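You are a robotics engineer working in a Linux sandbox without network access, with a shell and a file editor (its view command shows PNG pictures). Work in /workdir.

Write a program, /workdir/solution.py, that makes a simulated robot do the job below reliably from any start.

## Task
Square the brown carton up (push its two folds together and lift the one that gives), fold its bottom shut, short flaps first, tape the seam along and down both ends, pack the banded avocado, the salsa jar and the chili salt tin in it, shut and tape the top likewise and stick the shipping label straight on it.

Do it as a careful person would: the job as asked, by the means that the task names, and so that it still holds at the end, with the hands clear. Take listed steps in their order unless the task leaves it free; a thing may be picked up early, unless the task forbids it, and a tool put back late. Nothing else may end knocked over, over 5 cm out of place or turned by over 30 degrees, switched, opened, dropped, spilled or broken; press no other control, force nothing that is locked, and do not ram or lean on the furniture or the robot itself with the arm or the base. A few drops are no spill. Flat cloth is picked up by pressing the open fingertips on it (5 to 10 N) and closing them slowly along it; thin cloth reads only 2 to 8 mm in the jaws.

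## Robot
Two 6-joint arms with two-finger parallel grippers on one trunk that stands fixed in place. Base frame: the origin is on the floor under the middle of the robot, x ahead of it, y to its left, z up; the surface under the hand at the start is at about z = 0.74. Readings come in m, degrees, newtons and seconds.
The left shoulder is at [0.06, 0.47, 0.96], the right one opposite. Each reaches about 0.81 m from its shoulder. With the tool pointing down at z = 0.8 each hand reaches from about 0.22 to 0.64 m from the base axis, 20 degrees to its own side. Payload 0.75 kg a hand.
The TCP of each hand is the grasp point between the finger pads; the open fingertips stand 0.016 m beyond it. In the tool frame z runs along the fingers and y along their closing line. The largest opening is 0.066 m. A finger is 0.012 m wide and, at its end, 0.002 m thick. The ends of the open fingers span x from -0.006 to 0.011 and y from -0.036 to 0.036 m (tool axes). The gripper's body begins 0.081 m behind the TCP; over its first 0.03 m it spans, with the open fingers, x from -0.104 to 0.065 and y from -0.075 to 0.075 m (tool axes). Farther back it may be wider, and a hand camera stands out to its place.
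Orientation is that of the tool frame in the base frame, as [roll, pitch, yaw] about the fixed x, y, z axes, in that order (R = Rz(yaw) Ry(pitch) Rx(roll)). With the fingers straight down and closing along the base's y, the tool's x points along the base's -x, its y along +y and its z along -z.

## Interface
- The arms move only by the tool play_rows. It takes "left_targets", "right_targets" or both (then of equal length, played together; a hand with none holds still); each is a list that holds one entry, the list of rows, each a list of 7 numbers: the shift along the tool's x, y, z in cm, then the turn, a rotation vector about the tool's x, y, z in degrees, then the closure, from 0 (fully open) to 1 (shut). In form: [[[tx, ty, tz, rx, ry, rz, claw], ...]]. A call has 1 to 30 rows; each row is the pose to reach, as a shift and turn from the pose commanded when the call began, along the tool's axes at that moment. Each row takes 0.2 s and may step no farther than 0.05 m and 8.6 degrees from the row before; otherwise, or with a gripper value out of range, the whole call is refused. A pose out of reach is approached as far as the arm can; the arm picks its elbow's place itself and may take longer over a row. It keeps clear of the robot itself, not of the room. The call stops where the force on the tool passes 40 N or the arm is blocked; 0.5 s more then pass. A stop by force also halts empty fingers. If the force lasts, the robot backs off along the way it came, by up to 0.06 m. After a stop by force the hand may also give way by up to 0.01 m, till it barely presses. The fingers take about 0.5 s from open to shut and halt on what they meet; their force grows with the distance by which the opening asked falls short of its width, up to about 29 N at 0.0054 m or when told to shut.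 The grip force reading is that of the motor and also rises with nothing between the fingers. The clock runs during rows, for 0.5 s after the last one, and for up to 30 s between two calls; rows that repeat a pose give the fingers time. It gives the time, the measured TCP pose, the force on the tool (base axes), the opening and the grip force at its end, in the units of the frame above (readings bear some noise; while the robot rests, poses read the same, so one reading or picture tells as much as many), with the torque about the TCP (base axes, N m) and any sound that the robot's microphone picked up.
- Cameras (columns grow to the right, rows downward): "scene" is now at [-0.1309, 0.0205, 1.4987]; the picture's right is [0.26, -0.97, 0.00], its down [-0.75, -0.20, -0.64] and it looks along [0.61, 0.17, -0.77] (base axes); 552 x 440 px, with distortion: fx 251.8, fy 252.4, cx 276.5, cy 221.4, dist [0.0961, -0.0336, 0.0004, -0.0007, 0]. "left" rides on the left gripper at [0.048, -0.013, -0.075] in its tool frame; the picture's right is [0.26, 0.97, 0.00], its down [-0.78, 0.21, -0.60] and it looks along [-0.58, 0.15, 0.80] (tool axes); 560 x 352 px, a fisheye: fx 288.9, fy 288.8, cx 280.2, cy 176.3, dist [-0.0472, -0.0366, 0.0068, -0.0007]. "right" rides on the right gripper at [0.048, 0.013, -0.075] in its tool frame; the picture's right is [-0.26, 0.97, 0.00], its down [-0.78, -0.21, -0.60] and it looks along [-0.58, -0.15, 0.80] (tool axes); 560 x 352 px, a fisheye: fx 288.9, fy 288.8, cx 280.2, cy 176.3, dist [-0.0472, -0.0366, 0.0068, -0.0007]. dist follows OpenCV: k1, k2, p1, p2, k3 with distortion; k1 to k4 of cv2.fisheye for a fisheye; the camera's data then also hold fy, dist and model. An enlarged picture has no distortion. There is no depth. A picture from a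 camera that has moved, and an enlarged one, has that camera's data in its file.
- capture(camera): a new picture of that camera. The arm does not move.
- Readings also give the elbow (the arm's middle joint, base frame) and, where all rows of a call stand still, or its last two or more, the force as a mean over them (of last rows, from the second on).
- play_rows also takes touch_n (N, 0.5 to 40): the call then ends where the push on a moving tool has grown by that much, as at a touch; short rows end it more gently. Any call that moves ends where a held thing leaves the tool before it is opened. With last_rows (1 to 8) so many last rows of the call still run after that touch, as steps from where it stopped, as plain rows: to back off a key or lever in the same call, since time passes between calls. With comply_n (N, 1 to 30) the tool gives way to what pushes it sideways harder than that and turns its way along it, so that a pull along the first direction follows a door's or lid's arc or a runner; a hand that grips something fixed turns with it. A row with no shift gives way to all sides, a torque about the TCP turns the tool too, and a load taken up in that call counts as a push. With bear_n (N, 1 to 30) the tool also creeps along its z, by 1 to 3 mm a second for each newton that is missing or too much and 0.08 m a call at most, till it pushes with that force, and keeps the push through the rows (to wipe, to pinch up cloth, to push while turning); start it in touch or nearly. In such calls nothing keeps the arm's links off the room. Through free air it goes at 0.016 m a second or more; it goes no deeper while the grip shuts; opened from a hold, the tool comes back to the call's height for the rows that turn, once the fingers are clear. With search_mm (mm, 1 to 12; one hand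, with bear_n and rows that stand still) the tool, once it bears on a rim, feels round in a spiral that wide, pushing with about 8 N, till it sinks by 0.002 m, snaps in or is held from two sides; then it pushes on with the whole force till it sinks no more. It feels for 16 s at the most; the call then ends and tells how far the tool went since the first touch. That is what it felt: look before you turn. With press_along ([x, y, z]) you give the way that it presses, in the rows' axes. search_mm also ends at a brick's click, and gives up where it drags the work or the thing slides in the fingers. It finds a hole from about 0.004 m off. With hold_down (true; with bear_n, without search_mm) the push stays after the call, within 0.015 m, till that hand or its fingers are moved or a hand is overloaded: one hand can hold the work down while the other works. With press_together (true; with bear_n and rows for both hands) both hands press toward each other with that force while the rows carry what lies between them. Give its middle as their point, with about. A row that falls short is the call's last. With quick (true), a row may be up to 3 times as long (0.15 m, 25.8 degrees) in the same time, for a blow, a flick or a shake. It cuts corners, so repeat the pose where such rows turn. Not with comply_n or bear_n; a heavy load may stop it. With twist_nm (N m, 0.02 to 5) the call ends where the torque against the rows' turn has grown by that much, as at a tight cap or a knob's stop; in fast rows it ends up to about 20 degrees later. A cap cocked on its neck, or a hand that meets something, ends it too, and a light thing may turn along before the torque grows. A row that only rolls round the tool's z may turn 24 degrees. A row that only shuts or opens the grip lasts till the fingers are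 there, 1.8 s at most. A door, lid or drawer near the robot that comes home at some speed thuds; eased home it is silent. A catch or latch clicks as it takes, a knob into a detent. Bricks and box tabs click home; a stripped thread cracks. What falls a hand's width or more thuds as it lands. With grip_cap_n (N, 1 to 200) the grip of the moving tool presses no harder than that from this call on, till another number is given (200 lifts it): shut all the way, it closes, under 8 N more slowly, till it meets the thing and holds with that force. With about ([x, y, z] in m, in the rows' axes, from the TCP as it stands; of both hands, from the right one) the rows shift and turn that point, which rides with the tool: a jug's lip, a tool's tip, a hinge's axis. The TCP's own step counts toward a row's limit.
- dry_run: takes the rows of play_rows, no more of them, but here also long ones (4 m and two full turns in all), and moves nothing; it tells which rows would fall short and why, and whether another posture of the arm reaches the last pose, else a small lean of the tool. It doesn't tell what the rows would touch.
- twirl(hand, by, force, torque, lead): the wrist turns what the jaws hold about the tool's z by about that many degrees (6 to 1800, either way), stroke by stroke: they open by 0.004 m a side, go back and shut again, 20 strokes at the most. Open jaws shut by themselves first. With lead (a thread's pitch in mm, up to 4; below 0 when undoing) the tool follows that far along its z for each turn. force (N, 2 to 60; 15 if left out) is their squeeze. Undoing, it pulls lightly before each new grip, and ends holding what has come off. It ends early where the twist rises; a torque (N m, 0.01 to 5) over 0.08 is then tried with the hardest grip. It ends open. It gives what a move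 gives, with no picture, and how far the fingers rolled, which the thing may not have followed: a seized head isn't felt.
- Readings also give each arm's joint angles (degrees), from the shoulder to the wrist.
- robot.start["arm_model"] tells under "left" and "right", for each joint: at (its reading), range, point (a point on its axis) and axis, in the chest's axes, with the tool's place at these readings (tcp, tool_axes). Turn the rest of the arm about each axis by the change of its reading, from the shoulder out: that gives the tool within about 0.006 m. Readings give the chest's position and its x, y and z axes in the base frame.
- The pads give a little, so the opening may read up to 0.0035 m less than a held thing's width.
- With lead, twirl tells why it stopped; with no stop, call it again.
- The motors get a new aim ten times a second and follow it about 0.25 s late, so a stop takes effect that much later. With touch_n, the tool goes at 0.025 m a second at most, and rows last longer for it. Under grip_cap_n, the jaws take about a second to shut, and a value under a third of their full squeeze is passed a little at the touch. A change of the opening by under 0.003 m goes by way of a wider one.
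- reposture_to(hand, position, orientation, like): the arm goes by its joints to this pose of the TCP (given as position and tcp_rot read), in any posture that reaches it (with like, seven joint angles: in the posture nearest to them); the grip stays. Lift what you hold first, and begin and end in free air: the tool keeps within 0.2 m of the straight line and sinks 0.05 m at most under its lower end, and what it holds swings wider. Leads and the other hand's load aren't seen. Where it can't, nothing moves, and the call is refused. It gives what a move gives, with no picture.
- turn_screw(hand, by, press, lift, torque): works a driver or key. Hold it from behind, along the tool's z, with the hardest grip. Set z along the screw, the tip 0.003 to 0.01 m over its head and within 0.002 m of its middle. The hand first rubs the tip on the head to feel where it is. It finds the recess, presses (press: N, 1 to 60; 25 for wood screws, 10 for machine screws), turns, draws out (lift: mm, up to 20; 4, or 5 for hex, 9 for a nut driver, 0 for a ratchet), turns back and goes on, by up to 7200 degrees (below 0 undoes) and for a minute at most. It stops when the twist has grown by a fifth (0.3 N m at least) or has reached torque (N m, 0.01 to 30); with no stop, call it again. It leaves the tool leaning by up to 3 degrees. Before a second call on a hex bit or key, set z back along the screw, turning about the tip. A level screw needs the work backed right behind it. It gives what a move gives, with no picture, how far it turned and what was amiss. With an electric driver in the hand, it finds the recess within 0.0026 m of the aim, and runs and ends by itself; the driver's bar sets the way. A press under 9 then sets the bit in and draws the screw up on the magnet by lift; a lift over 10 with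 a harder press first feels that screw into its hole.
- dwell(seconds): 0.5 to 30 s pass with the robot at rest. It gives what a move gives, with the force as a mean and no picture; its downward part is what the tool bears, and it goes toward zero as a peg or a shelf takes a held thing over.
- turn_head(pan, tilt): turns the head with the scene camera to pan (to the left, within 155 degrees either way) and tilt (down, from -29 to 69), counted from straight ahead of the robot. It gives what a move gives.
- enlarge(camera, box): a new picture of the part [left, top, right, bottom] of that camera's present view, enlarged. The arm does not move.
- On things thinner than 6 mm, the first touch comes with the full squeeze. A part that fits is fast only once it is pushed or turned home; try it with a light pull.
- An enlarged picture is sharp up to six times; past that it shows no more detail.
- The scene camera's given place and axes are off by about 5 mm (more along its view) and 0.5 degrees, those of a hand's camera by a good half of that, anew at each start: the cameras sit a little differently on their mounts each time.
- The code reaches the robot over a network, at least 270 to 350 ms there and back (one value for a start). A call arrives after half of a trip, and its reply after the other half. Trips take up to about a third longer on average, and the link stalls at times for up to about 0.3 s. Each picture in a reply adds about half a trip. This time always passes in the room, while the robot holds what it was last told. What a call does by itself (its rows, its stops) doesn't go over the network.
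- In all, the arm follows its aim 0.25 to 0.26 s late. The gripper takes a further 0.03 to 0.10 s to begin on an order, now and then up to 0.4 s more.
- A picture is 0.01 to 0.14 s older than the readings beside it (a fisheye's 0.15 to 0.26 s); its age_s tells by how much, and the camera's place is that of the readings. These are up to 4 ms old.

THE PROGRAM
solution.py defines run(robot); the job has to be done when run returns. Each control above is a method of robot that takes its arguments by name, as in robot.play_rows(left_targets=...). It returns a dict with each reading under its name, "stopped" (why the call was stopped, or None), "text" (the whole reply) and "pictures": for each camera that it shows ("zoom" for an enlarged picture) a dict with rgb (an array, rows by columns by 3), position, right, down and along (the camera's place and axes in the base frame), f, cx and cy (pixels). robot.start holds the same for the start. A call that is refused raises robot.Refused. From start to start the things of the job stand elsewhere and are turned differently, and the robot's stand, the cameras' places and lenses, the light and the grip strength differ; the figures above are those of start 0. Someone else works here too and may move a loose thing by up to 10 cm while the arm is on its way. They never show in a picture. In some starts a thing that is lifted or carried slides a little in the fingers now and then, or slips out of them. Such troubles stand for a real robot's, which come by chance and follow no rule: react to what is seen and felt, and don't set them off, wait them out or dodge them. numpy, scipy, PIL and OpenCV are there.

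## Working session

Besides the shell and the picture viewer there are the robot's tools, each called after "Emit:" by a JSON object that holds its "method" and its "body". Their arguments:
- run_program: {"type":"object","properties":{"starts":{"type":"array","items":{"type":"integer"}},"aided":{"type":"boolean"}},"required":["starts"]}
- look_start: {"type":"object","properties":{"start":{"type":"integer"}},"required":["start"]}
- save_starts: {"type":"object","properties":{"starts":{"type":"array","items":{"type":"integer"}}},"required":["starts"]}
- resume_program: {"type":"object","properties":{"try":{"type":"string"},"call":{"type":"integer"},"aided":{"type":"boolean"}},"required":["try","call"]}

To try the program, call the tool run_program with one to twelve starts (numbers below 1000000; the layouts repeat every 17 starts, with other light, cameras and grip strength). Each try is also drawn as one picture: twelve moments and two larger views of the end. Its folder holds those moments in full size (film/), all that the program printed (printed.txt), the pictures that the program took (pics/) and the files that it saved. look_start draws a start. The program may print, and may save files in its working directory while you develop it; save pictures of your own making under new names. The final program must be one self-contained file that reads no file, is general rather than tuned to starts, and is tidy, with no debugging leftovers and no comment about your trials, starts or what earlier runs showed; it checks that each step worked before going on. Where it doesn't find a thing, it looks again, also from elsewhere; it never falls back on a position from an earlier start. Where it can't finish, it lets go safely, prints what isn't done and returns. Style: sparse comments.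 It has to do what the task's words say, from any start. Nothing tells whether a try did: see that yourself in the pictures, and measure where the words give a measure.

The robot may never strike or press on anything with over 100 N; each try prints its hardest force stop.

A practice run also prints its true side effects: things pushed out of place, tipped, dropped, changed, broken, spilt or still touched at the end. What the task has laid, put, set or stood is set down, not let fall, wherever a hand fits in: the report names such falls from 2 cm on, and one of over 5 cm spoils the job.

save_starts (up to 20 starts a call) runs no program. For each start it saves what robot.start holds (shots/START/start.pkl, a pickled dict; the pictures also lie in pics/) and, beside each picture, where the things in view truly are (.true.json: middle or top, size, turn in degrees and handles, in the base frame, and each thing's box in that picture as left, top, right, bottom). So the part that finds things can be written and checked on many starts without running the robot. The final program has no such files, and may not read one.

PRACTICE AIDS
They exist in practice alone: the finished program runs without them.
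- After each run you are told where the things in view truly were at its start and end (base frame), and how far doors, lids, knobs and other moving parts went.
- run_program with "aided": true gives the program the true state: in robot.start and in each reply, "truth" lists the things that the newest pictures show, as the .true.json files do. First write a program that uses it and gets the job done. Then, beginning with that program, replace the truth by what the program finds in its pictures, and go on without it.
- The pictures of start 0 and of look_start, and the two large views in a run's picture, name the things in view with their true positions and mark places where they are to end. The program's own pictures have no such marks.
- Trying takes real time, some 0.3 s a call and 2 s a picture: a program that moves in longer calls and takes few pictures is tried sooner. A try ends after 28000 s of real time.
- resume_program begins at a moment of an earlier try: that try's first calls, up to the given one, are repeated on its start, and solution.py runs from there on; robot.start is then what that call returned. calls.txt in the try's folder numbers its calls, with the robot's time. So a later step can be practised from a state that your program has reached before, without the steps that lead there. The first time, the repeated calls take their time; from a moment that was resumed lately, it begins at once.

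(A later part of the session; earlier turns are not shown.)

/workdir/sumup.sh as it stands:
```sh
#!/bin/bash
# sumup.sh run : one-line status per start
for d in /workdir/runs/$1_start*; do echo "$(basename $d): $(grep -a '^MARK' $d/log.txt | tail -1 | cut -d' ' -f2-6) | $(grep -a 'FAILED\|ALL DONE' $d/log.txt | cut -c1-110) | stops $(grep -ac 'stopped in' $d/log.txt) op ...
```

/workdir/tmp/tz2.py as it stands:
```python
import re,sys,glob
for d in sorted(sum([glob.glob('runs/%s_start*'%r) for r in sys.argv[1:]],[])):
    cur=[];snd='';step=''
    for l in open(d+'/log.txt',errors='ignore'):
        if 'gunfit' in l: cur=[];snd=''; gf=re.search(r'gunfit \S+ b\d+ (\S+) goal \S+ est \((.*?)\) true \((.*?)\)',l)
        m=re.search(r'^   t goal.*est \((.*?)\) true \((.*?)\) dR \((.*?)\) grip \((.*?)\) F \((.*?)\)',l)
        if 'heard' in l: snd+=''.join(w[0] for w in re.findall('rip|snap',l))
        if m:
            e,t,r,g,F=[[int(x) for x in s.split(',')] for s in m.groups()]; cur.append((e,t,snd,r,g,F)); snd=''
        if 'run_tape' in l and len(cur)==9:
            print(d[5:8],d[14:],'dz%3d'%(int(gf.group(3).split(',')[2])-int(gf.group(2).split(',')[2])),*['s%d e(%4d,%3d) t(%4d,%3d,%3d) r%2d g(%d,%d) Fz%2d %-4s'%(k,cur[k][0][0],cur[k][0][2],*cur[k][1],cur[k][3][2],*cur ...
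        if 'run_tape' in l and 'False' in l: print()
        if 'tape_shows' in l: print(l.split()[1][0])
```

Emit:
{"method": "run_program", "body": {"starts": [105,107,85,101,88,89,99,112], "aided": true}}

```text
start 105: the program ran to its end; ended at 562 s after 240 calls; force stops 0; side effects: none; picture: runs/087_start105/film.png
truly, at the start (base frame, m): brown carton middle [0.421, -0.008, 0.742], turned -86.0 degrees; banded avocado middle [0.43, 0.184, 0.772], turned -7.0 degrees; brown carton inside top [0.376, -0.012, 0.813], turned -86.0 degrees; salsa jar middle [0.386, 0.259, 0.778], turned -7.0 degrees; chili salt tin middle [0.475, 0.249, 0.761], turned -7.0 degrees; shipping label middle [0.614, 0.235, 0.815], turned -94.0 degrees; brown carton back wall middle [0.431, -0.148, 0.751], turned to 178.0 degrees (shut 90.0, open 0.0); brown carton back bottom flap middle [0.345, -0.154, 0.751], turned to 0.0 degrees (shut 90.0, open 0.0); brown carton front bottom flap middle [0.335, -0.015, 0.742], turned to 0.0 degrees (shut 90.0, open 0.0); brown carton back top flap middle [0.517, -0.141, 0.751], turned to 0.0 degrees (shut 90.0, open 0.0); brown carton left wall middle [0.419, 0.022, 0.748], turned to 2.0 degrees (shut 90.0, open 0.0); brown carton left bottom flap middle [0.336, 0.016, 0.748], turned to 0.0 degrees (shut 90.0, open 0.0); brown carton front top flap middle [0.507, -0.002, 0.742], turned to 0.0 degrees (shut 90.0, open 0.0); brown carton left top flap middle [0.501, 0.028, 0.748], turned to 0.0 degrees (shut 90.0, open 0.0); goods tray middle [0.427, 0.22, 0.746], turned -7.0 degrees; label feeder middle [0.64, 0.233, 0.777], turned -94.0 degrees
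truly, at the end (base frame, m): brown carton middle [0.324, -0.212, 0.861], turned -36.0 degrees; banded avocado middle [0.43, 0.184, 0.772], turned -7.0 degrees; brown carton inside top [0.366, -0.153, 0.906], turned -36.0 degrees; salsa jar middle [0.386, 0.259, 0.778], turned -7.0 degrees; chili salt tin middle [0.475, 0.249, 0.761], turned -7.0 degrees; shipping label middle [0.614, 0.235, 0.815], turned -94.0 degrees; brown carton front bottom flap middle [0.345, -0.183, 0.912], turned to 90.3 degrees (shut 90.0, open 0.0); brown carton right bottom flap middle [0.421, -0.192, 0.908], turned to 90.0 degrees (shut 90.0, open 0.0); red tape gun middle [0.436, -0.579, 0.769], turned 4.0 degrees; brown carton right wall middle [0.45, -0.213, 0.861], turned to 89.3 degrees (shut 90.0, open 0.0); brown carton left bottom flap middle [0.313, -0.115, 0.908], turned to 90.0 degrees (shut 90.0, open 0.0); brown carton back bottom flap middle [0.389, -0.125, 0.912], turned to 90.3 degrees (shut 90.0, open 0.0); brown carton front top flap middle [0.325, -0.211, 0.775], turned to 1.3 degrees (shut 90.0, open 0.0); brown carton right top flap middle [0.449, -0.214, 0.779], turned to -0.0 degrees (shut 90.0, open 0.0); brown carton left wall middle [0.285, -0.094, 0.861], turned to 89.3 degrees (shut 90.0, open 0.0); goods tray middle [0.427, 0.22, 0.746], turned -7.0 degrees
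truly, parts that move: brown carton back wall turns from 90 (shut) to 0 (open) degrees: 178 at the start, 47.8 to 178 on the way, 90.7 at the end; brown carton back bottom flap turns from 90 (shut) to 0 (open) degrees: 0 at the start, -17.2 to 90.3 on the way, 90.3 at the end; brown carton front bottom flap turns from 90 (shut) to 0 (open) degrees: 0 at the start, -3.4 to 90.3 on the way, 90.3 at the end; brown carton back top flap turns from 90 (shut) to 0 (open) degrees: 0 at the start, -1.1 to 3.7 on the way, 1.5 at the end; brown carton left wall turns from 90 (shut) to 0 (open) degrees: 2 at the start, 2 to 132.2 on the way, 89.3 at the end; brown carton left bottom flap turns from 90 (shut) to 0 (open) degrees: 0 at the start, 0 to 119.7 on the way, 90 at the end; brown carton front top flap turns from 90 (shut) to 0 (open) degrees: 0 at the start, -0.1 to 4.2 on the way, 1.3 at the end; brown carton left top flap turns from 90 (shut) to 0 (open) degrees: 0 at the start, 0 to 0 on the way, -0 at the end

start 107: the program ran to its end; ended at 1114 s after 474 calls; force stops 0; side effects: none; picture: runs/087_start107/film.png
truly, at the start (base frame, m): banded avocado middle [0.369, 0.06, 0.772], turned -103.0 degrees; brown carton inside top [0.45, -0.194, 0.813], turned -104.0 degrees; salsa jar middle [0.449, 0.095, 0.778], turned -103.0 degrees; chili salt tin middle [0.429, 0.008, 0.761], turned -103.0 degrees; shipping label middle [0.584, 0.075, 0.815], turned -103.0 degrees; brown carton back bottom flap middle [0.377, -0.32, 0.751], turned to 0.0 degrees (shut 90.0, open 0.0); brown carton front bottom flap middle [0.41, -0.184, 0.742], turned to 0.0 degrees (shut 90.0, open 0.0); brown carton left bottom flap middle [0.42, -0.155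, 0.748], turned to 0.0 degrees (shut 90.0, open 0.0); brown carton back wall middle [0.46, -0.34, 0.751], turned to 178.0 degrees (shut 90.0, open 0.0); brown carton left wall middle [0.501, -0.175, 0.748], turned to 2.0 degrees (shut 90.0, open 0.0); goods tray middle [0.406, 0.059, 0.746], turned -103.0 degrees; brown carton back top flap middle [0.544, -0.36, 0.751], turned to 0.0 degrees (shut 90.0, open 0.0); brown carton left top flap middle [0.581, -0.194, 0.748], turned to 0.0 degrees (shut 90.0, open 0.0); brown carton front top flap middle [0.577, -0.224, 0.742], turned to 0.0 degrees (shut 90.0, open 0.0); label feeder middle [0.609, 0.069, 0.777], turned -103.0 degrees
truly, at the end (base frame, m): brown carton middle [0.346, -0.226, 0.861], turned -34.0 degrees; banded avocado middle [0.369, 0.06, 0.772], turned -103.0 degrees; brown carton inside top [0.386, -0.166, 0.906], turned -34.0 degrees; salsa jar middle [0.449, 0.095, 0.778], turned -103.0 degrees; chili salt tin middle [0.429, 0.008, 0.761], turned -103.0 degrees; shipping label middle [0.584, 0.075, 0.815], turned -103.0 degrees; brown carton front bottom flap middle [0.366, -0.196, 0.912], turned to 90.3 degrees (shut 90.0, open 0.0); brown carton right bottom flap middle [0.442, -0.203, 0.908], turned to 90.0 degrees (shut 90.0, open 0.0); brown carton right wall middle [0.471, -0.224, 0.861], turned to 89.1 degrees (shut 90.0, open 0.0); brown carton left bottom flap middle [0.332, -0.13, 0.908], turned to 90.0 degrees (shut 90.0, open 0.0); brown carton back bottom flap middle [0.408, -0.137, 0.912], turned to 90.3 degrees (shut 90.0, open 0.0); red tape gun middle [0.446, -0.636, 0.769], turned 6.0 degrees; brown carton front top flap middle [0.346, -0.225, 0.775], turned to 0.5 degrees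 (shut 90.0, open 0.0); brown carton left wall middle [0.302, -0.109, 0.861], turned to 89.1 degrees (shut 90.0, open 0.0); brown carton right top flap middle [0.471, -0.224, 0.779], turned to 0.1 degrees (shut 90.0, open 0.0); caddy knob middle [0.445, 0.737, 0.761], turned -90.0 degrees
truly, parts that move: brown carton back bottom flap turns from 90 (shut) to 0 (open) degrees: 0 at the start, -13.1 to 90.3 on the way, 90.3 at the end; brown carton front bottom flap turns from 90 (shut) to 0 (open) degrees: 0 at the start, -1.4 to 90.3 on the way, 90.3 at the end; brown carton left bottom flap turns from 90 (shut) to 0 (open) degrees: 0 at the start, 0 to 113.7 on the way, 90 at the end; brown carton back wall turns from 90 (shut) to 0 (open) degrees: 178 at the start, 48.6 to 178 on the way, 90.9 at the end; brown carton left wall turns from 90 (shut) to 0 (open) degrees: 2 at the start, 2 to 131.4 on the way, 89.1 at the end; brown carton back top flap turns from 90 (shut) to 0 (open) degrees: 0 at the start, -4 to 4.1 on the way, 1.9 at the end; brown carton left top flap turns from 90 (shut) to 0 (open) degrees: 0 at the start, 0 to 0 on the way, -0 at the end; brown carton front top flap turns from 90 (shut) to 0 (open) degrees: 0 at the start, -0.6 to 6.7 on the way, 0.5 at the end

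start 85: the program ran to its end; ended at 582 s after 246 calls; force stops 0; side effects: none; picture: runs/087_start85/film.png
truly, at the start (base frame, m): brown carton middle [0.363, -0.065, 0.742], turned -89.0 degrees; banded avocado middle [0.316, 0.183, 0.772], turned -86.0 degrees; brown carton inside top [0.318, -0.066, 0.813], turned -89.0 degrees; salsa jar middle [0.383, 0.24, 0.778], turned -86.0 degrees; chili salt tin middle [0.388, 0.15, 0.761], turned -86.0 degrees; shipping label middle [0.534, 0.18, 0.815], turned -113.0 degrees; brown carton left wall middle [0.362, -0.035, 0.748], turned to 2.0 degrees (shut 90.0, open 0.0); label feeder middle [0.558, 0.17, 0.777], turned -113.0 degrees; brown carton left bottom flap middle [0.279, -0.037, 0.748], turned to 0.0 degrees (shut 90.0, open 0.0); brown carton front bottom flap middle [0.276, -0.067, 0.742], turned to 0.0 degrees (shut 90.0, open 0.0); brown carton left top flap middle [0.444, -0.033, 0.748], turned to 0.0 degrees (shut 90.0, open 0.0); goods tray middle [0.352, 0.193, 0.746], turned -86.0 degrees; brown carton front top flap middle [0.449, -0.063, 0.742], turned to 0.0 degrees (shut 90.0, open 0.0); brown carton back wall middle [0.366, -0.205, 0.751], turned to 178.0 degrees (shut 90.0, open 0.0); brown carton back bottom flap middle [0.279, -0.207, 0.751], turned to 0.0 degrees (shut 90.0, open 0.0); brown carton back top flap middle [0.452, -0.203, 0.751], turned to 0.0 degrees (shut 90.0, open 0.0)
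truly, at the end (base frame, m): brown carton middle [0.337, -0.214, 0.861], turned -35.0 degrees; banded avocado middle [0.316, 0.183, 0.772], turned -86.0 degrees; brown carton inside top [0.378, -0.155, 0.906], turned -35.0 degrees; salsa jar middle [0.383, 0.24, 0.778], turned -86.0 degrees; chili salt tin middle [0.388, 0.15, 0.761], turned -86.0 degrees; shipping label middle [0.534, 0.18, 0.815], turned -113.0 degrees; brown carton front bottom flap middle [0.357, -0.184, 0.912], turned to 90.3 degrees (shut 90.0, open 0.0); brown carton right bottom flap middle [0.433, -0.193, 0.908], turned to 90.0 degrees (shut 90.0, open 0.0); brown carton right wall middle [0.462, -0.213, 0.861], turned to 89.2 degrees (shut 90.0, open 0.0); red tape gun middle [0.441, -0.617, 0.769], turned 6.0 degrees; brown carton left bottom flap middle [0.324, -0.117, 0.908], turned to 90.0 degrees (shut 90.0, open 0.0); brown carton back bottom flap middle [0.4, -0.126, 0.912], turned to 90.3 degrees (shut 90.0, open 0.0); brown carton front top flap middle [0.337, -0.213, 0.775], turned to 1.0 degrees (shut 90.0, open 0.0); brown carton right top flap middle [0.462, -0.213, 0.779], turned to -0.0 degrees (shut 90.0, open 0.0); brown carton left wall middle [0.295, -0.097, 0.861], turned to 89.2 degrees (shut 90.0, open 0.0); goods tray middle [0.352, 0.193, 0.746], turned -86.0 degrees
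truly, parts that move: brown carton left wall turns from 90 (shut) to 0 (open) degrees: 2 at the start, 2 to 134 on the way, 89.2 at the end; brown carton left bottom flap turns from 90 (shut) to 0 (open) degrees: 0 at the start, 0 to 119.9 on the way, 90 at the end; brown carton front bottom flap turns from 90 (shut) to 0 (open) degrees: 0 at the start, -2.7 to 90.3 on the way, 90.3 at the end; brown carton left top flap turns from 90 (shut) to 0 (open) degrees: 0 at the start, 0 to 0 on the way, 0 at the end; brown carton front top flap turns from 90 (shut) to 0 (open) degrees: 0 at the start, -0.9 to 6.5 on the way, 1 at the end; brown carton back wall turns from 90 (shut) to 0 (open) degrees: 178 at the start, 46 to 178 on the way, 90.8 at the end; brown carton back bottom flap turns from 90 (shut) to 0 (open) degrees: 0 at the start, -14.8 to 90.3 on the way, 90.3 at the end; brown carton back top flap turns from 90 (shut) to 0 (open) degrees: 0 at the start, -2.2 to 4.6 on the way, 0.4 at the end

start 101: the program ran to its end; ended at 571 s after 253 calls; force stops 1, the hardest at 40 N; side effects: none; picture: runs/087_start101/film.png
truly, at the start (base frame, m): brown carton middle [0.373, -0.205, 0.742], turned -100.0 degrees; banded avocado middle [0.467, 0.186, 0.772], turned 179.0 degrees; brown carton inside top [0.329, -0.197, 0.813], turned -100.0 degrees; salsa jar middle [0.517, 0.115, 0.778], turned 179.0 degrees; chili salt tin middle [0.427, 0.117, 0.761], turned 179.0 degrees; shipping label middle [0.536, -0.019, 0.815], turned -117.0 degrees; brown carton left wall middle [0.378, -0.175, 0.748], turned to 2.0 degrees (shut 90.0, open 0.0); brown carton left bottom flap middle [0.296, -0.161, 0.748], turned to 0.0 degrees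 (shut 90.0, open 0.0); brown carton left top flap middle [0.459, -0.189, 0.748], turned to 0.0 degrees (shut 90.0, open 0.0); brown carton front bottom flap middle [0.287, -0.19, 0.742], turned to 0.0 degrees (shut 90.0, open 0.0); brown carton front top flap middle [0.458, -0.219, 0.742], turned to 0.0 degrees (shut 90.0, open 0.0); brown carton back wall middle [0.349, -0.342, 0.751], turned to 178.0 degrees (shut 90.0, open 0.0); brown carton back bottom flap middle [0.264, -0.328, 0.751], turned to 0.0 degrees (shut 90.0, open 0.0); brown carton back top flap middle [0.434, -0.357, 0.751], turned to 0.0 degrees (shut 90.0, open 0.0); label feeder middle [0.559, -0.03, 0.777], turned -117.0 degrees; goods tray middle [0.473, 0.15, 0.746], turned 179.0 degrees
truly, at the end (base frame, m): brown carton middle [0.355, -0.219, 0.861], turned -30.0 degrees; banded avocado middle [0.467, 0.186, 0.772], turned 179.0 degrees; brown carton inside top [0.392, -0.157, 0.906], turned -30.0 degrees; salsa jar middle [0.517, 0.115, 0.778], turned 179.0 degrees; chili salt tin middle [0.427, 0.117, 0.761], turned 179.0 degrees; shipping label middle [0.536, -0.019, 0.815], turned -117.0 degrees; brown carton front bottom flap middle [0.373, -0.188, 0.912], turned to 90.3 degrees (shut 90.0, open 0.0); brown carton right bottom flap middle [0.45, -0.191, 0.908], turned to 90.0 degrees (shut 90.0, open 0.0); red tape gun middle [0.434, -0.594, 0.769], turned 12.0 degrees; brown carton left bottom flap middle [0.335, -0.125, 0.908], turned to 90.0 degrees (shut 90.0, open 0.0); brown carton right wall middle [0.48, -0.209, 0.861], turned to 89.1 degrees (shut 90.0, open 0.0); brown carton front top flap middle [0.356, -0.219, 0.775], turned to 1.1 degrees (shut 90.0, open 0.0);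 brown carton back bottom flap middle [0.412, -0.127, 0.912], turned to 90.3 degrees (shut 90.0, open 0.0); linen caddy middle [0.537, 0.52, 0.764], turned -90.0 degrees; caddy knob middle [0.395, 0.737, 0.761], turned -90.0 degrees; brown carton left wall middle [0.305, -0.106, 0.861], turned to 89.1 degrees (shut 90.0, open 0.0)
truly, parts that move: brown carton left wall turns from 90 (shut) to 0 (open) degrees: 2 at the start, 2 to 130 on the way, 89.1 at the end; brown carton left bottom flap turns from 90 (shut) to 0 (open) degrees: 0 at the start, 0 to 122.4 on the way, 90 at the end; brown carton left top flap turns from 90 (shut) to 0 (open) degrees: 0 at the start, 0 to 0 on the way, -0 at the end; brown carton front bottom flap turns from 90 (shut) to 0 (open) degrees: 0 at the start, -2.4 to 90.3 on the way, 90.3 at the end; brown carton front top flap turns from 90 (shut) to 0 (open) degrees: 0 at the start, -0.7 to 7.8 on the way, 1.1 at the end; brown carton back wall turns from 90 (shut) to 0 (open) degrees: 178 at the start, 50 to 178 on the way, 90.9 at the end; brown carton back bottom flap turns from 90 (shut) to 0 (open) degrees: 0 at the start, -10.6 to 90.4 on the way, 90.3 at the end; brown carton back top flap turns from 90 (shut) to 0 (open) degrees: 0 at the start, 0 to 4.7 on the way, 1.8 at the end

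start 88: the program ran to its end; ended at 572 s after 278 calls; force stops 0; side effects: none; picture: runs/087_start88/film.png
truly, at the start (base frame, m): brown carton middle [0.421, -0.008, 0.742], turned -86.0 degrees; banded avocado middle [0.43, 0.184, 0.772], turned -7.0 degrees; brown carton inside top [0.376, -0.012, 0.813], turned -86.0 degrees; salsa jar middle [0.386, 0.259, 0.778], turned -7.0 degrees; chili salt tin middle [0.475, 0.249, 0.761], turned -7.0 degrees; shipping label middle [0.614, 0.235, 0.815], turned -94.0 degrees; brown carton left bottom flap middle [0.336, 0.016, 0.748], turned to 0.0 degrees (shut 90.0, open 0.0); brown carton front bottom flap middle [0.335, -0.015, 0.742], turned to 0.0 degrees (shut 90.0, open 0.0); brown carton left wall middle [0.419, 0.022, 0.748], turned to 2.0 degrees (shut 90.0, open 0.0); brown carton back bottom flap middle [0.345, -0.154, 0.751], turned to 0.0 degrees (shut 90.0, open 0.0); brown carton back wall middle [0.431, -0.148, 0.751], turned to 178.0 degrees (shut 90.0, open 0.0); brown carton left top flap middle [0.501, 0.028, 0.748], turned to 0.0 degrees (shut 90.0, open 0.0); brown carton front top flap middle [0.507, -0.002, 0.742], turned to 0.0 degrees (shut 90.0, open 0.0); brown carton back top flap middle [0.517, -0.141, 0.751], turned to 0.0 degrees (shut 90.0, open 0.0); goods tray middle [0.427, 0.22, 0.746], turned -7.0 degrees; label feeder middle [0.64, 0.233, 0.777], turned -94.0 degrees
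truly, at the end (base frame, m): brown carton middle [0.337, -0.233, 0.861], turned -34.0 degrees; banded avocado middle [0.43, 0.184, 0.772], turned -7.0 degrees; brown carton inside top [0.377, -0.174, 0.906], turned -34.0 degrees; salsa jar middle [0.386, 0.259, 0.778], turned -7.0 degrees; chili salt tin middle [0.475, 0.249, 0.761], turned -7.0 degrees; shipping label middle [0.614, 0.235, 0.815], turned -94.0 degrees; brown carton front bottom flap middle [0.353, -0.21, 0.934], turned to 51.6 degrees (shut 90.0, open 0.0); brown carton right bottom flap middle [0.433, -0.211, 0.91], turned to 87.2 degrees (shut 90.0, open 0.0); brown carton right wall middle [0.462, -0.232, 0.861], turned to 89.3 degrees (shut 90.0, open 0.0); brown carton left bottom flap middle [0.323, -0.137, 0.91], turned to 87.3 degrees (shut 90.0, open 0.0); brown carton back bottom flap middle [0.404, -0.138, 0.935], turned to 49.3 degrees (shut 90.0, open 0.0); brown carton front top flap middle [0.337, -0.232, 0.775], turned to 1.4 degrees (shut 90.0, open 0.0); red tape gun middle [0.491, -0.37, 0.769], turned 11.0 degrees; brown carton left wall middle [0.294, -0.117, 0.861], turned to 89.3 degrees (shut 90.0, open 0.0); brown carton right top flap middle [0.462, -0.232, 0.779], turned to 0.1 degrees (shut 90.0, open 0.0); brown carton back wall middle [0.419, -0.115, 0.861], turned to 90.7 degrees (shut 90.0, open 0.0)
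truly, parts that move: brown carton left bottom flap turns from 90 (shut) to 0 (open) degrees: 0 at the start, 0 to 115.7 on the way, 87.3 at the end; brown carton front bottom flap turns from 90 (shut) to 0 (open) degrees: 0 at the start, -2 to 89.1 on the way, 51.6 at the end; brown carton left wall turns from 90 (shut) to 0 (open) degrees: 2 at the start, 2 to 131.8 on the way, 89.3 at the end; brown carton back bottom flap turns from 90 (shut) to 0 (open) degrees: 0 at the start, -12.8 to 90.3 on the way, 49.3 at the end; brown carton back wall turns from 90 (shut) to 0 (open) degrees: 178 at the start, 48.2 to 178 on the way, 90.7 at the end; brown carton left top flap turns from 90 (shut) to 0 (open) degrees: 0 at the start, -0.3 to 0 on the way, -0.2 at the end; brown carton front top flap turns from 90 (shut) to 0 (open) degrees: 0 at the start, -0.1 to 7.6 on the way, 1.4 at the end; brown carton back top flap turns from 90 (shut) to 0 (open) degrees: 0 at the start, -0.2 to 3.8 on the way, 0 at the end

start 89: the program ran to its end; ended at 610 s after 264 calls; force stops 0; side effects: none; picture: runs/087_start89/film.png
truly, at the start (base frame, m): brown carton middle [0.421, -0.201, 0.742], turned -65.0 degrees; banded avocado middle [0.355, 0.155, 0.772], turned -94.0 degrees; brown carton inside top [0.38, -0.22, 0.813], turned -65.0 degrees; salsa jar middle [0.429, 0.202, 0.778], turned -94.0 degrees; chili salt tin middle [0.423, 0.112, 0.761], turned -94.0 degrees; shipping label middle [0.551, 0.036, 0.815], turned -82.0 degrees; goods tray middle [0.392, 0.16, 0.746], turned -94.0 degrees; brown carton back wall middle [0.48, -0.328, 0.751], turned to 178.0 degrees (shut 90.0, open 0.0); brown carton back bottom flap middle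 [0.401, -0.365, 0.751], turned to 0.0 degrees (shut 90.0, open 0.0); brown carton front bottom flap middle [0.343, -0.238, 0.742], turned to 0.0 degrees (shut 90.0, open 0.0); brown carton back top flap middle [0.558, -0.292, 0.751], turned to 0.0 degrees (shut 90.0, open 0.0); brown carton left bottom flap middle [0.333, -0.209, 0.748], turned to 0.0 degrees (shut 90.0, open 0.0); brown carton left wall middle [0.408, -0.174, 0.748], turned to 2.0 degrees (shut 90.0, open 0.0); brown carton front top flap middle [0.499, -0.165, 0.742], turned to 0.0 degrees (shut 90.0, open 0.0); label feeder middle [0.576, 0.039, 0.777], turned -82.0 degrees; brown carton left top flap middle [0.483, -0.14, 0.748], turned to 0.0 degrees (shut 90.0, open 0.0)
truly, at the end (base frame, m): brown carton middle [0.366, -0.225, 0.861], turned -33.0 degrees; banded avocado middle [0.355, 0.155, 0.772], turned -94.0 degrees; brown carton inside top [0.405, -0.165, 0.906], turned -33.0 degrees; salsa jar middle [0.429, 0.202, 0.778], turned -94.0 degrees; chili salt tin middle [0.423, 0.112, 0.761], turned -94.0 degrees; shipping label middle [0.551, 0.036, 0.815], turned -82.0 degrees; brown carton front bottom flap middle [0.385, -0.195, 0.912], turned to 90.3 degrees (shut 90.0, open 0.0); brown carton right bottom flap middle [0.461, -0.202, 0.908], turned to 90.0 degrees (shut 90.0, open 0.0); red tape gun middle [0.448, -0.546, 0.769], turned 9.0 degrees; brown carton right wall middle [0.49, -0.221, 0.861], turned to 89.7 degrees (shut 90.0, open 0.0); brown carton left bottom flap middle [0.35, -0.129, 0.908], turned to 90.0 degrees (shut 90.0, open 0.0); brown carton back bottom flap middle [0.426, -0.135, 0.912], turned to 90.3 degrees (shut 90.0, open 0.0); brown carton front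 top flap middle [0.366, -0.225, 0.775], turned to 0.6 degrees (shut 90.0, open 0.0); linen caddy middle [0.537, 0.52, 0.764], turned -90.0 degrees; brown carton left wall middle [0.32, -0.109, 0.861], turned to 89.7 degrees (shut 90.0, open 0.0); caddy knob middle [0.395, 0.737, 0.761], turned -90.0 degrees
truly, parts that move: brown carton back wall turns from 90 (shut) to 0 (open) degrees: 178 at the start, 45.6 to 178 on the way, 90.3 at the end; brown carton back bottom flap turns from 90 (shut) to 0 (open) degrees: 0 at the start, -12.7 to 90.3 on the way, 90.3 at the end; brown carton front bottom flap turns from 90 (shut) to 0 (open) degrees: 0 at the start, -1.5 to 90.3 on the way, 90.3 at the end; brown carton back top flap turns from 90 (shut) to 0 (open) degrees: 0 at the start, -0.3 to 3.2 on the way, 1.3 at the end; brown carton left bottom flap turns from 90 (shut) to 0 (open) degrees: 0 at the start, 0 to 112.2 on the way, 90 at the end; brown carton left wall turns from 90 (shut) to 0 (open) degrees: 2 at the start, 2 to 134.4 on the way, 89.7 at the end; brown carton front top flap turns from 90 (shut) to 0 (open) degrees: 0 at the start, -0.7 to 6.5 on the way, 0.6 at the end; brown carton left top flap turns from 90 (shut) to 0 (open) degrees: 0 at the start, 0 to 0 on the way, 0 at the end

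start 99: the program ran to its end; ended at 1013 s after 463 calls; force stops 0; side effects: none; picture: runs/087_start99/film.png
truly, at the start (base frame, m): banded avocado middle [0.347, 0.306, 0.772], turned -95.0 degrees; brown carton inside top [0.434, -0.096, 0.813], turned 51.0 degrees; salsa jar middle [0.421, 0.352, 0.778], turned -95.0 degrees; chili salt tin middle [0.413, 0.262, 0.761], turned -95.0 degrees; shipping label middle [0.561, 0.207, 0.815], turned -98.0 degrees; brown carton left wall middle [0.38, -0.091, 0.748], turned to 2.0 degrees (shut 90.0, open 0.0); brown carton left top flap middle [0.316, -0.04, 0.748], turned to 0.0 degrees (shut 90.0, open 0.0); brown carton front top flap middle [0.331, -0.014, 0.742], turned to 0.0 degrees (shut 90.0, open 0.0); goods tray middle [0.383, 0.31, 0.746], turned -95.0 degrees; brown carton left bottom flap middle [0.444, -0.143, 0.748], turned to 0.0 degrees (shut 90.0, open 0.0); brown carton front bottom flap middle [0.466, -0.122, 0.742], turned to 0.0 degrees (shut 90.0, open 0.0); label feeder middle [0.587, 0.203, 0.777], turned -98.0 degrees; brown carton back top flap middle [0.419, 0.095, 0.751], turned to 0.0 degrees (shut 90.0, open 0.0); brown carton back wall middle [0.486, 0.041, 0.751], turned to 178.0 degrees (shut 90.0, open 0.0); brown carton back bottom flap middle [0.554, -0.013, 0.751], turned to 0.0 degrees (shut 90.0, open 0.0); red tape gun middle [0.443, -0.361, 0.769], turned 18.0 degrees
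truly, at the end (base frame, m): brown carton middle [0.345, -0.196, 0.861], turned -38.0 degrees; banded avocado middle [0.347, 0.306, 0.772], turned -95.0 degrees; brown carton inside top [0.388, -0.14, 0.906], turned -38.0 degrees; salsa jar middle [0.421, 0.352, 0.778], turned -95.0 degrees; chili salt tin middle [0.413, 0.262, 0.761], turned -95.0 degrees; shipping label middle [0.561, 0.207, 0.815], turned -98.0 degrees; brown carton front bottom flap middle [0.366, -0.168, 0.912], turned to 90.2 degrees (shut 90.0, open 0.0); brown carton right bottom flap middle [0.441, -0.18, 0.908], turned to 90.0 degrees (shut 90.0, open 0.0); red tape gun middle [0.445, -0.571, 0.769], turned 4.0 degrees; goods tray middle [0.383, 0.31, 0.746], turned -95.0 degrees; brown carton right wall middle [0.47, -0.202, 0.861], turned to 89.5 degrees (shut 90.0, open 0.0); brown carton left bottom flap middle [0.336, -0.1, 0.908], turned to 90.0 degrees (shut 90.0, open 0.0); brown carton back bottom flap middle [0.411, -0.111, 0.912], turned to 90.3 degrees (shut 90.0, open 0.0); brown carton front top flap middle [0.345, -0.196, 0.775], turned to 0.9 degrees (shut 90.0, open 0.0); brown carton right top flap middle [0.469, -0.202, 0.779], turned to 0.0 degrees (shut 90.0, open 0.0); brown carton left wall middle [0.308, -0.077, 0.861], turned to 89.5 degrees (shut 90.0, open 0.0)
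truly, parts that move: brown carton left wall turns from 90 (shut) to 0 (open) degrees: 2 at the start, 2 to 133.1 on the way, 89.5 at the end; brown carton left top flap turns from 90 (shut) to 0 (open) degrees: 0 at the start, 0 to 0.5 on the way, 0.3 at the end; brown carton front top flap turns from 90 (shut) to 0 (open) degrees: 0 at the start, -0.9 to 7.3 on the way, 0.9 at the end; brown carton left bottom flap turns from 90 (shut) to 0 (open) degrees: 0 at the start, 0 to 111.1 on the way, 90 at the end; brown carton front bottom flap turns from 90 (shut) to 0 (open) degrees: 0 at the start, -3 to 90.2 on the way, 90.2 at the end; brown carton back top flap turns from 90 (shut) to 0 (open) degrees: 0 at the start, 0 to 9.1 on the way, 2.1 at the end; brown carton back wall turns from 90 (shut) to 0 (open) degrees: 178 at the start, 46.9 to 178 on the way, 90.5 at the end; brown carton back bottom flap turns from 90 (shut) to 0 (open) degrees: 0 at the start, -13.4 to 90.3 on the way, 90.3 at the end

start 112: the program ran to its end; ended at 605 s after 256 calls; force stops 0; side effects: none; picture: runs/087_start112/film.png
truly, at the start (base frame, m): brown carton middle [0.379, -0.23, 0.742], turned -97.0 degrees; banded avocado middle [0.312, 0.104, 0.772], turned -101.0 degrees; brown carton inside top [0.334, -0.224, 0.813], turned -97.0 degrees; salsa jar middle [0.391, 0.142, 0.778], turned -101.0 degrees; chili salt tin middle [0.374, 0.053, 0.761], turned -101.0 degrees; shipping label middle [0.53, 0.0, 0.815], turned -71.0 degrees; goods tray middle [0.349, 0.104, 0.746], turned -101.0 degrees; brown carton back top flap middle [0.446, -0.38, 0.751], turned to 0.0 degrees (shut 90.0, open 0.0); brown carton back wall middle [0.361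, -0.369, 0.751], turned to 178.0 degrees (shut 90.0, open 0.0); label feeder middle [0.555, 0.009, 0.777], turned -71.0 degrees; brown carton front top flap middle [0.464, -0.241, 0.742], turned to 0.0 degrees (shut 90.0, open 0.0); brown carton back bottom flap middle [0.275, -0.358, 0.751], turned to 0.0 degrees (shut 90.0, open 0.0); brown carton left top flap middle [0.464, -0.211, 0.748], turned to 0.0 degrees (shut 90.0, open 0.0); brown carton left wall middle [0.382, -0.2, 0.748], turned to 2.0 degrees (shut 90.0, open 0.0); brown carton front bottom flap middle [0.293, -0.219, 0.742], turned to 0.0 degrees (shut 90.0, open 0.0); brown carton left bottom flap middle [0.301, -0.19, 0.748], turned to 0.0 degrees (shut 90.0, open 0.0)
truly, at the end (base frame, m): brown carton middle [0.353, -0.222, 0.861], turned -33.0 degrees; banded avocado middle [0.312, 0.104, 0.772], turned -101.0 degrees; brown carton inside top [0.392, -0.162, 0.906], turned -33.0 degrees; salsa jar middle [0.391, 0.142, 0.778], turned -101.0 degrees; chili salt tin middle [0.374, 0.053, 0.761], turned -101.0 degrees; shipping label middle [0.53, 0.0, 0.815], turned -71.0 degrees; brown carton front bottom flap middle [0.372, -0.192, 0.912], turned to 90.3 degrees (shut 90.0, open 0.0); brown carton right bottom flap middle [0.448, -0.198, 0.908], turned to 90.0 degrees (shut 90.0, open 0.0); red tape gun middle [0.426, -0.593, 0.769], turned 23.0 degrees; linen caddy middle [0.487, 0.52, 0.764], turned -90.0 degrees; brown carton right wall middle [0.478, -0.217, 0.861], turned to 89.5 degrees (shut 90.0, open 0.0); brown carton left bottom flap middle [0.336, -0.126, 0.908], turned to 90.0 degrees (shut 90.0, open 0.0); brown carton back bottom flap middle [0.412, -0.132, 0.912], turned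 to 90.3 degrees (shut 90.0, open 0.0); brown carton front top flap middle [0.353, -0.222, 0.775], turned to 0.8 degrees (shut 90.0, open 0.0); caddy knob middle [0.345, 0.737, 0.761], turned -90.0 degrees; brown carton left wall middle [0.307, -0.107, 0.861], turned to 89.5 degrees (shut 90.0, open 0.0)
truly, parts that move: brown carton back top flap turns from 90 (shut) to 0 (open) degrees: 0 at the start, -2.3 to 4 on the way, 1.2 at the end; brown carton back wall turns from 90 (shut) to 0 (open) degrees: 178 at the start, 48.2 to 178 on the way, 90.5 at the end; brown carton front top flap turns from 90 (shut) to 0 (open) degrees: 0 at the start, -0.1 to 6.4 on the way, 0.8 at the end; brown carton back bottom flap turns from 90 (shut) to 0 (open) degrees: 0 at the start, -13.6 to 90.3 on the way, 90.3 at the end; brown carton left top flap turns from 90 (shut) to 0 (open) degrees: 0 at the start, 0 to 0 on the way, 0 at the end; brown carton left wall turns from 90 (shut) to 0 (open) degrees: 2 at the start, 2 to 131.8 on the way, 89.5 at the end; brown carton front bottom flap turns from 90 (shut) to 0 (open) degrees: 0 at the start, -1.5 to 90.3 on the way, 90.3 at the end; brown carton left bottom flap turns from 90 (shut) to 0 (open) degrees: 0 at the start, 0 to 121.9 on the way, 90 at the end
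```

```bash
cd /workdir; python3 tmp/tz2.py 087 | cut -c1-200; ./sumup.sh 087
```

```text
087 101 dz -4 s3 e(  -9, 12) t( -13, -6, 10) r-2 g(-58,-18) Fz10 rrr  s4 e( -75,  5) t( -59,-10, 10) r 5 g(-57,-15) Fz-3 rr   s5 e(-122,-12) t(-121, -3,-14) r 0 g(-56,-15) Fz 0 rr   T T
087 105 dz  3 s3 e( -11,  8) t( -18, -7,  9) r-1 g(-60,-15) Fz 6 rrr  s4 e( -73,  6) t( -64,-12,  9) r 5 g(-61,-10) Fz-3 rrr  s5 e(-123,-12) t(-128,-14,-23) r-2 g(-62,-11) Fz-1 rr   T T
087 107 dz -5 s3 e( -10, 12) t( -17, -6, 10) r-3 g(-54,-20) Fz 9 rrr  s4 e( -77,  3) t( -60, -4, 10) r 5 g(-52,-19) Fz-4 rr   s5 e(-122,-10) t(-118,  0, -7) r 1 g(-52,-19) Fz 1      T F
087 107 dz -5 s3 e( -11, 13) t( -16, -4, 10) r-2 g(-54,-19) Fz 9 rrr  s4 e( -76,  5) t( -59, -4, 10) r 5 g(-53,-19) Fz-4 rr   s5 e(-122,-10) t(-118,  0, -7) r 0 g(-52,-20) Fz 0      T F
087 107 dz -4 s3 e( -11, 13) t( -14, -7, 10) r-2 g(-53,-20) Fz 9 rrrr s4 e( -78,  3) t( -60, -5, 10) r 5 g(-52,-18) Fz-4 rr   s5 e(-123,-10) t(-119, -2, -6) r 1 g(-51,-20) Fz-1      T F
087 107 dz -3 s3 e( -11, 14) t( -16, -6, 10) r-2 g(-53,-19) Fz10 rrr  s4 e( -75,  5) t( -58, -3, 10) r 4 g(-52,-19) Fz-4 rr   s5 e(-122,-10) t(-118,  2, -8) r 1 g(-52,-19) Fz 0      T T
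087 112 dz -1 s3 e( -10, 11) t( -16, -6, 10) r-1 g(-55,-16) Fz10 rrr  s4 e( -76,  4) t( -64, -7, 10) r 4 g(-52,-17) Fz-3 rr   s5 e(-123,-11) t(-122, -1, -8) r 1 g(-52,-18) Fz-1 r    T T
087 85 dz -5 s3 e( -11, 15) t( -20,  1, 10) r-2 g(-59,-17) Fz 9 rrr  s4 e( -76,  8) t( -63, -5, 10) r 5 g(-56,-14) Fz-4 rr   s5 e(-123, -9) t(-123, -3,-14) r 0 g(-54,-14) Fz-1 r    T T
087 89 dz -1 s3 e(  -9, 13) t(  -2,  2, 10) r 1 g(-52,-22) Fz11 rrr  s4 e( -77,  3) t( -55, -2, 10) r 4 g(-54,-26) Fz-5 rr   s5 e(-122,-10) t(-111,  4, -3) r 1 g(-55,-24) Fz-1 r    T T
087 99 dz  5 s3 e( -13,  6) t( -18, -4, 11) r 0 g(-53,-13) Fz 4 rrr  s4 e( -75,  8) t( -79,-10, 10) r 0 g(-53,-15) Fz-2 rrr  s5 e(-122, -8) t(-129, -3,-11) r-1 g(-52,-17) Fz-1 r    T T
087_start101: tape_bottom call 251 t 565 |  | stops 1 open T short 2 long 2 slide 0 tape T shows T
087_start105: tape_bottom call 238 t 556 |  | stops 0 open T short 2 long 2 slide 0 tape T shows T
087_start107: tape_bottom call 472 t 1108 |  | stops 0 open T short 2 long 2 slide 0 tape TTTT shows FFFT
087_start112: tape_bottom call 254 t 599 |  | stops 0 open T short 2 long 3 slide 0 tape T shows T
087_start85: tape_bottom call 244 t 576 |  | stops 0 open T short 2 long 2 slide 0 tape T shows T
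087_start88: fold_bottom call 271 t 559 | FAILED tape_bottom Failed('the right hand cannot work at [ 0.45 -0.39  0.88]')  | stops 0 open FT short 2 long 2 slide 1 tape  shows 
087_start89: tape_bottom call 262 t 605 |  | stops 0 open T short 2 long 3 slide 0 tape T shows T
087_start99: tape_bottom call 461 t 1007 |  | stops 1 open FTT short 2 long 2 slide 0 tape T shows T
```

```bash
cd /workdir; grep -n "^   t goal\|gunfit\|heard\|run_tape\|tape_shows" runs/087_start107/log.txt | cut -c1-130 | sed -n 1,80p; echo; tail -22 runs/087_start88/log.txt | cut -c1-200
```

```text
68:  gunfit 0.72 b54 (-49,-17,-2) goal (391,-352,897) est (390,-352,896) true (393,-353,891) dR (-0,-0,1) grip (-54,-17,1) F (5,0,
71:   t goal (141,0,-50) est (139,0,-51) true (140,7,-55) dR (3,1,0) grip (-53,-19,1) F (-14,-1,-8) g21.8 C(343,-221,861) y-33 t90
72:   t goal (115,0,-36) est (94,4,-41) true (114,7,-54) dR (0,0,6) grip (-54,-17,0) F (20,0,-2) g23.0 C(343,-221,861) y-33 t90 lb
73:   #290 heard: rip
74:   t goal (86,-0,26) est (85,-1,22) true (88,-3,15) dR (-2,-1,1) grip (-55,-19,1) F (16,2,1) g21.8 C(343,-221,861) y-33 t90 lb=
75:   #291 heard: rip, rip, rip
76:   t goal (-10,0,12) est (-10,0,12) true (-17,-6,10) dR (-4,-2,-3) grip (-54,-20,-0) F (8,4,9) g22.1 C(343,-221,861) y-33 t90 l
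77:   #293 heard: rip, rip
78:   t goal (-74,0,14) est (-77,-4,3) true (-60,-4,10) dR (0,-1,5) grip (-52,-19,1) F (0,-8,-4) g22.4 C(342,-221,861) y-33 t90 w=
79:   t goal (-122,-0,-6) est (-122,-1,-10) true (-118,-0,-7) dR (-1,-1,1) grip (-52,-19,2) F (-1,1,1) g21.8 C(341,-223,861) y-33 
80:   #297 heard: snap, rip
81:   t goal (-116,0,-58) est (-110,-2,-61) true (-118,-1,-74) dR (-1,-1,-5) grip (-51,-20,2) F (-6,5,0) g23.4 C(341,-223,861) y-3
82:   t goal (-116,0,-62) est (-114,4,-59) true (-128,0,-68) dR (0,-2,-6) grip (-52,-20,2) F (-8,14,-1) g23.0 C(341,-223,861) y-33
83:   #299 heard: snap
84:   t goal (-151,0,40) est (-151,-0,38) true (-164,-6,31) dR (-0,-3,-6) grip (-53,-22,2) F (-1,2,-9) g23.4 C(341,-223,861) y-33 
85:  run_tape True
89:  tape_shows False
93:  gunfit 0.75 b53 (-49,-17,-4) goal (388,-351,897) est (388,-349,897) true (389,-351,892) dR (-2,-0,1) grip (-53,-17,-1) F (3,1
96:   t goal (141,0,-50) est (140,0,-49) true (140,8,-53) dR (3,1,-0) grip (-53,-18,0) F (-14,-1,-8) g21.8 C(340,-226,861) y-33 t9
97:   #341 heard: rip
98:   t goal (115,-0,-36) est (95,4,-39) true (114,8,-53) dR (0,0,6) grip (-55,-17,-1) F (22,-1,-2) g23.4 C(340,-227,861) y-33 t90
99:   #342 heard: rip
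100:   t goal (86,0,26) est (85,-2,21) true (92,0,11) dR (-1,-0,2) grip (-55,-19,-0) F (16,2,1) g21.8 C(340,-226,861) y-33 t90 lb=
101:   #343 heard: rip, rip, rip
102:   t goal (-10,0,12) est (-11,-1,13) true (-16,-4,10) dR (-1,-2,-2) grip (-54,-19,-1) F (8,3,9) g22.1 C(340,-226,861) y-33 t90
103:   #345 heard: rip, rip
104:   t goal (-74,-0,15) est (-76,-4,5) true (-59,-4,10) dR (1,-1,5) grip (-53,-19,-0) F (-0,-8,-4) g22.4 C(342,-223,861) y-33 t9
105:   t goal (-122,-0,-6) est (-122,-1,-10) true (-118,-0,-7) dR (-1,-1,0) grip (-52,-20,0) F (-0,-0,0) g21.8 C(340,-227,861) y-3
106:   #349 heard: snap, rip
107:   t goal (-115,0,-58) est (-110,-2,-61) true (-116,-2,-73) dR (-1,-1,-5) grip (-52,-20,0) F (-5,4,0) g23.4 C(340,-227,861) y-
108:   t goal (-115,0,-62) est (-114,3,-58) true (-125,-1,-67) dR (1,-2,-5) grip (-53,-20,-0) F (-8,14,-1) g23.4 C(341,-227,861) y
109:   #351 heard: snap
110:   t goal (-151,-0,40) est (-153,1,37) true (-165,-2,29) dR (1,-2,-6) grip (-54,-21,0) F (-0,2,-10) g23.4 C(341,-227,861) y-33
111:  run_tape True
115:  tape_shows False
119:  gunfit 0.73 b54 (-50,-17,-1) goal (396,-352,897) est (395,-352,896) true (394,-355,892) dR (-3,-1,1) grip (-53,-16,1) F (6,1
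122:   t goal (140,0,-50) est (139,-1,-51) true (140,6,-54) dR (3,1,0) grip (-52,-18,2) F (-14,-1,-7) g21.8 C(341,-229,861) y-34 t
123:   t goal (116,0,-36) est (95,1,-42) true (114,3,-55) dR (1,-0,7) grip (-54,-17,2) F (12,-1,-8) g23.4 C(341,-229,861) y-34 t90
124:   #394 heard: rip
125:   t goal (86,0,26) est (86,-1,21) true (91,-5,14) dR (-4,-1,1) grip (-54,-19,1) F (17,3,1) g21.8 C(341,-229,861) y-34 t90 lb=
126:   #395 heard: rip, rip, rip, rip
127:   t goal (-10,-0,12) est (-11,-2,13) true (-14,-7,10) dR (-3,-2,-2) grip (-53,-20,1) F (8,3,9) g22.1 C(341,-229,861) y-34 t90
128:   #397 heard: rip, rip
129:   t goal (-74,-0,15) est (-78,-6,3) true (-60,-5,10) dR (1,-1,5) grip (-52,-18,2) F (-1,-8,-4) g22.4 C(344,-225,861) y-34 t90
130:   t goal (-122,-0,-6) est (-123,-1,-10) true (-119,-2,-6) dR (-1,-1,1) grip (-51,-20,2) F (-1,1,-1) g21.8 C(342,-227,861) y-3
131:   #401 heard: snap, rip
132:   t goal (-115,0,-58) est (-109,-2,-62) true (-118,-1,-76) dR (-1,-0,-6) grip (-52,-20,2) F (-6,4,-0) g23.0 C(342,-227,861) y
133:   t goal (-115,-0,-62) est (-114,3,-59) true (-128,-0,-68) dR (0,-2,-6) grip (-52,-21,2) F (-7,14,-0) g23.4 C(342,-227,861) y
134:   #403 heard: snap
135:   t goal (-151,0,40) est (-149,-1,38) true (-163,-6,32) dR (0,-3,-6) grip (-53,-22,2) F (-0,2,-10) g23.4 C(342,-227,861) y-34
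136:  run_tape True
140:  tape_shows False
144:  gunfit 0.74 b54 (-48,-18,-3) goal (392,-356,898) est (390,-355,897) true (395,-356,894) dR (2,-0,1) grip (-52,-17,0) F (7,1,
147:   t goal (140,-0,-50) est (138,-1,-51) true (138,7,-55) dR (3,1,0) grip (-53,-18,1) F (-13,-0,-7) g21.8 C(341,-231,861) y-34 
148:   #444 heard: rip
149:   t goal (115,-0,-36) est (96,3,-41) true (113,4,-54) dR (-1,-1,6) grip (-54,-17,0) F (17,-0,-5) g23.0 C(341,-231,861) y-34 t
150:   #445 heard: rip
151:   t goal (85,-0,26) est (85,-1,22) true (90,-5,13) dR (-4,-1,2) grip (-55,-19,-1) F (18,3,2) g21.8 C(341,-231,861) y-34 t90 l
152:   #446 heard: rip, rip, rip
153:   t goal (-10,0,12) est (-11,-0,14) true (-16,-6,10) dR (-3,-2,-2) grip (-53,-19,-0) F (8,2,10) g22.1 C(342,-231,861) y-34 t9
154:   #448 heard: rip, rip
155:   t goal (-74,0,16) est (-75,-5,5) true (-58,-3,10) dR (0,-1,4) grip (-52,-19,0) F (-1,-8,-4) g22.4 C(344,-227,861) y-34 t90 
156:   t goal (-121,0,-5) est (-122,-0,-10) true (-118,2,-8) dR (-1,-0,1) grip (-52,-19,1) F (-1,2,0) g21.8 C(343,-229,861) y-34 t
157:   #452 heard: rip
158:   t goal (-115,0,-58) est (-109,-1,-62) true (-116,-0,-75) dR (-1,-1,-5) grip (-52,-20,1) F (-6,4,1) g23.4 C(343,-229,861) y-
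159:   t goal (-115,0,-62) est (-114,3,-59) true (-129,-1,-70) dR (1,-3,-6) grip (-52,-20,1) F (-7,14,-2) g23.4 C(343,-229,861) y-
160:   #454 heard: snap
161:   t goal (-151,0,40) est (-152,1,38) true (-166,-3,29) dR (2,-3,-6) grip (-53,-22,1) F (1,3,-9) g23.4 C(343,-229,861) y-34 t9
162:  run_tape True
166:  tape_shows True

  carton (387,-147,912) y-36.0 s-3.8 (17,-2,28,-2) 0.56 err(8,-1) y+0.0 |  rb=61 w=87 lb=67
  pinch 2.5 r(334,-202,945)e(-2,1,-2)F(2,2,4) C(333,-204,861) y-36 t89 lb=67 rb=61 w=87
  release r(355,-230,946)e(3,-0,-1)F(-3,-4,-2) C(351,-234,861) y-31 t90 lb=67 rb=61 w=87
  slide_carton l(291,469,1061)e(-3,-1,-2)F(2,-1,0) r(294,-469,1065)e(-0,1,3)F(6,1,3) C(351,-234,861) y-31 t90 rb=61 lb=67 w=87
  carton (394,-173,912) y-31.1 s-4.3 (62,-2,67,-3) 0.63 err(3,1) y-0.4 |  rb=61 lb=67 w=87
  carton (394,-173,912) y-31.1 s-4.3 (62,-2,67,-3) 0.63 err(3,1) y-0.4 |  rb=61 lb=67 w=87
  press_short_flaps l(292,470,1064)e(-2,-0,1)F(6,0,3) r(386,-202,894)e(1,-4,-4)F(-0,0,4) C(351,-236,861) y-31 t90 rb=107 lb=97 w=88
  carton (392,-175,912) y-31.3 s-5.2 (98,-3,98,-3) 0.56 err(1,1) y+0.0 |  rb=107 lb=97 w=88
  carton (395,-176,912) y-31.5 s-4.5 (98,-2,52,-3) 0.53 err(4,0) y-0.1 |  rb=107 lb=97 w=88
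  carton (391,-175,912) y-31.4 s-5.9 (43,-3,98,-3) 0.54 err(0,1) y-0.1 |  rb=107 lb=97 w=88
  fold_long_flap l(360,-155,955)e(1,-1,2)F(5,-7,10) r(386,-203,893)e(1,-4,-5)F(-0,1,3) C(350,-236,862) y-32 t90 kb=54 lb=95 rb=109 w=88 kt=2
  carton (391,-161,912) y-33.1 s-5.4 (86,51,86,-1) 0.56 err(2,1) y+0.3 |  rb=89 w=87 lb=85 kb=52
  carton (385,-158,912) y-34.0 s-8.8 (82,3,69,-3) 0.45 err(-4,4) y-0.6 |  rb=89 w=87 lb=85 kb=52
  fold_long_flap l(292,471,1063)e(-3,1,0)F(3,0,1) r(384,-158,923)e(-1,-1,-2)F(2,2,5) C(335,-237,860) y-34 t85 kb=51 fb=86 rb=89 lb=89 w=89 ft=8
  carton (381,-174,912) y-33.7 s-1.3 (86,49,86,51) 0.55 err(3,1) y+0.7 |  fb=52 rb=87 w=89 lb=87 kb=49
  carton (381,-174,912) y-33.6 s-1.6 (86,49,86,-8) 0.47 err(3,1) y+0.8 |  fb=52 rb=87 w=89 lb=87 kb=49
MARK fold_bottom call 271 t 559 01:21:17
  look tape gun (498,-367,769) y10 0.60 err(7,3) y-1
FAILED tape_bottom Failed('the right hand cannot work at [ 0.45 -0.39  0.88]') 
 l(291,471,1063)e(-3,1,1)F(1,-1,-1) r(294,-469,1066)e(-0,1,3)F(0,1,-6) C(337,-233,861) y-34 t90 fb=52 rb=87 w=89 lb=87 kb=49
  release l(290,471,1063)e(-4,1,1)F(0,-0,-0) C(337,-233,861) y-34 t90 fb=52 rb=87 w=89 lb=87 kb=49
  release r(294,-471,1068)e(-0,-1,6)F(0,-0,-3) C(337,-233,861) y-34 t90 fb=52 rb=87 w=89 lb=87 kb=49
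```

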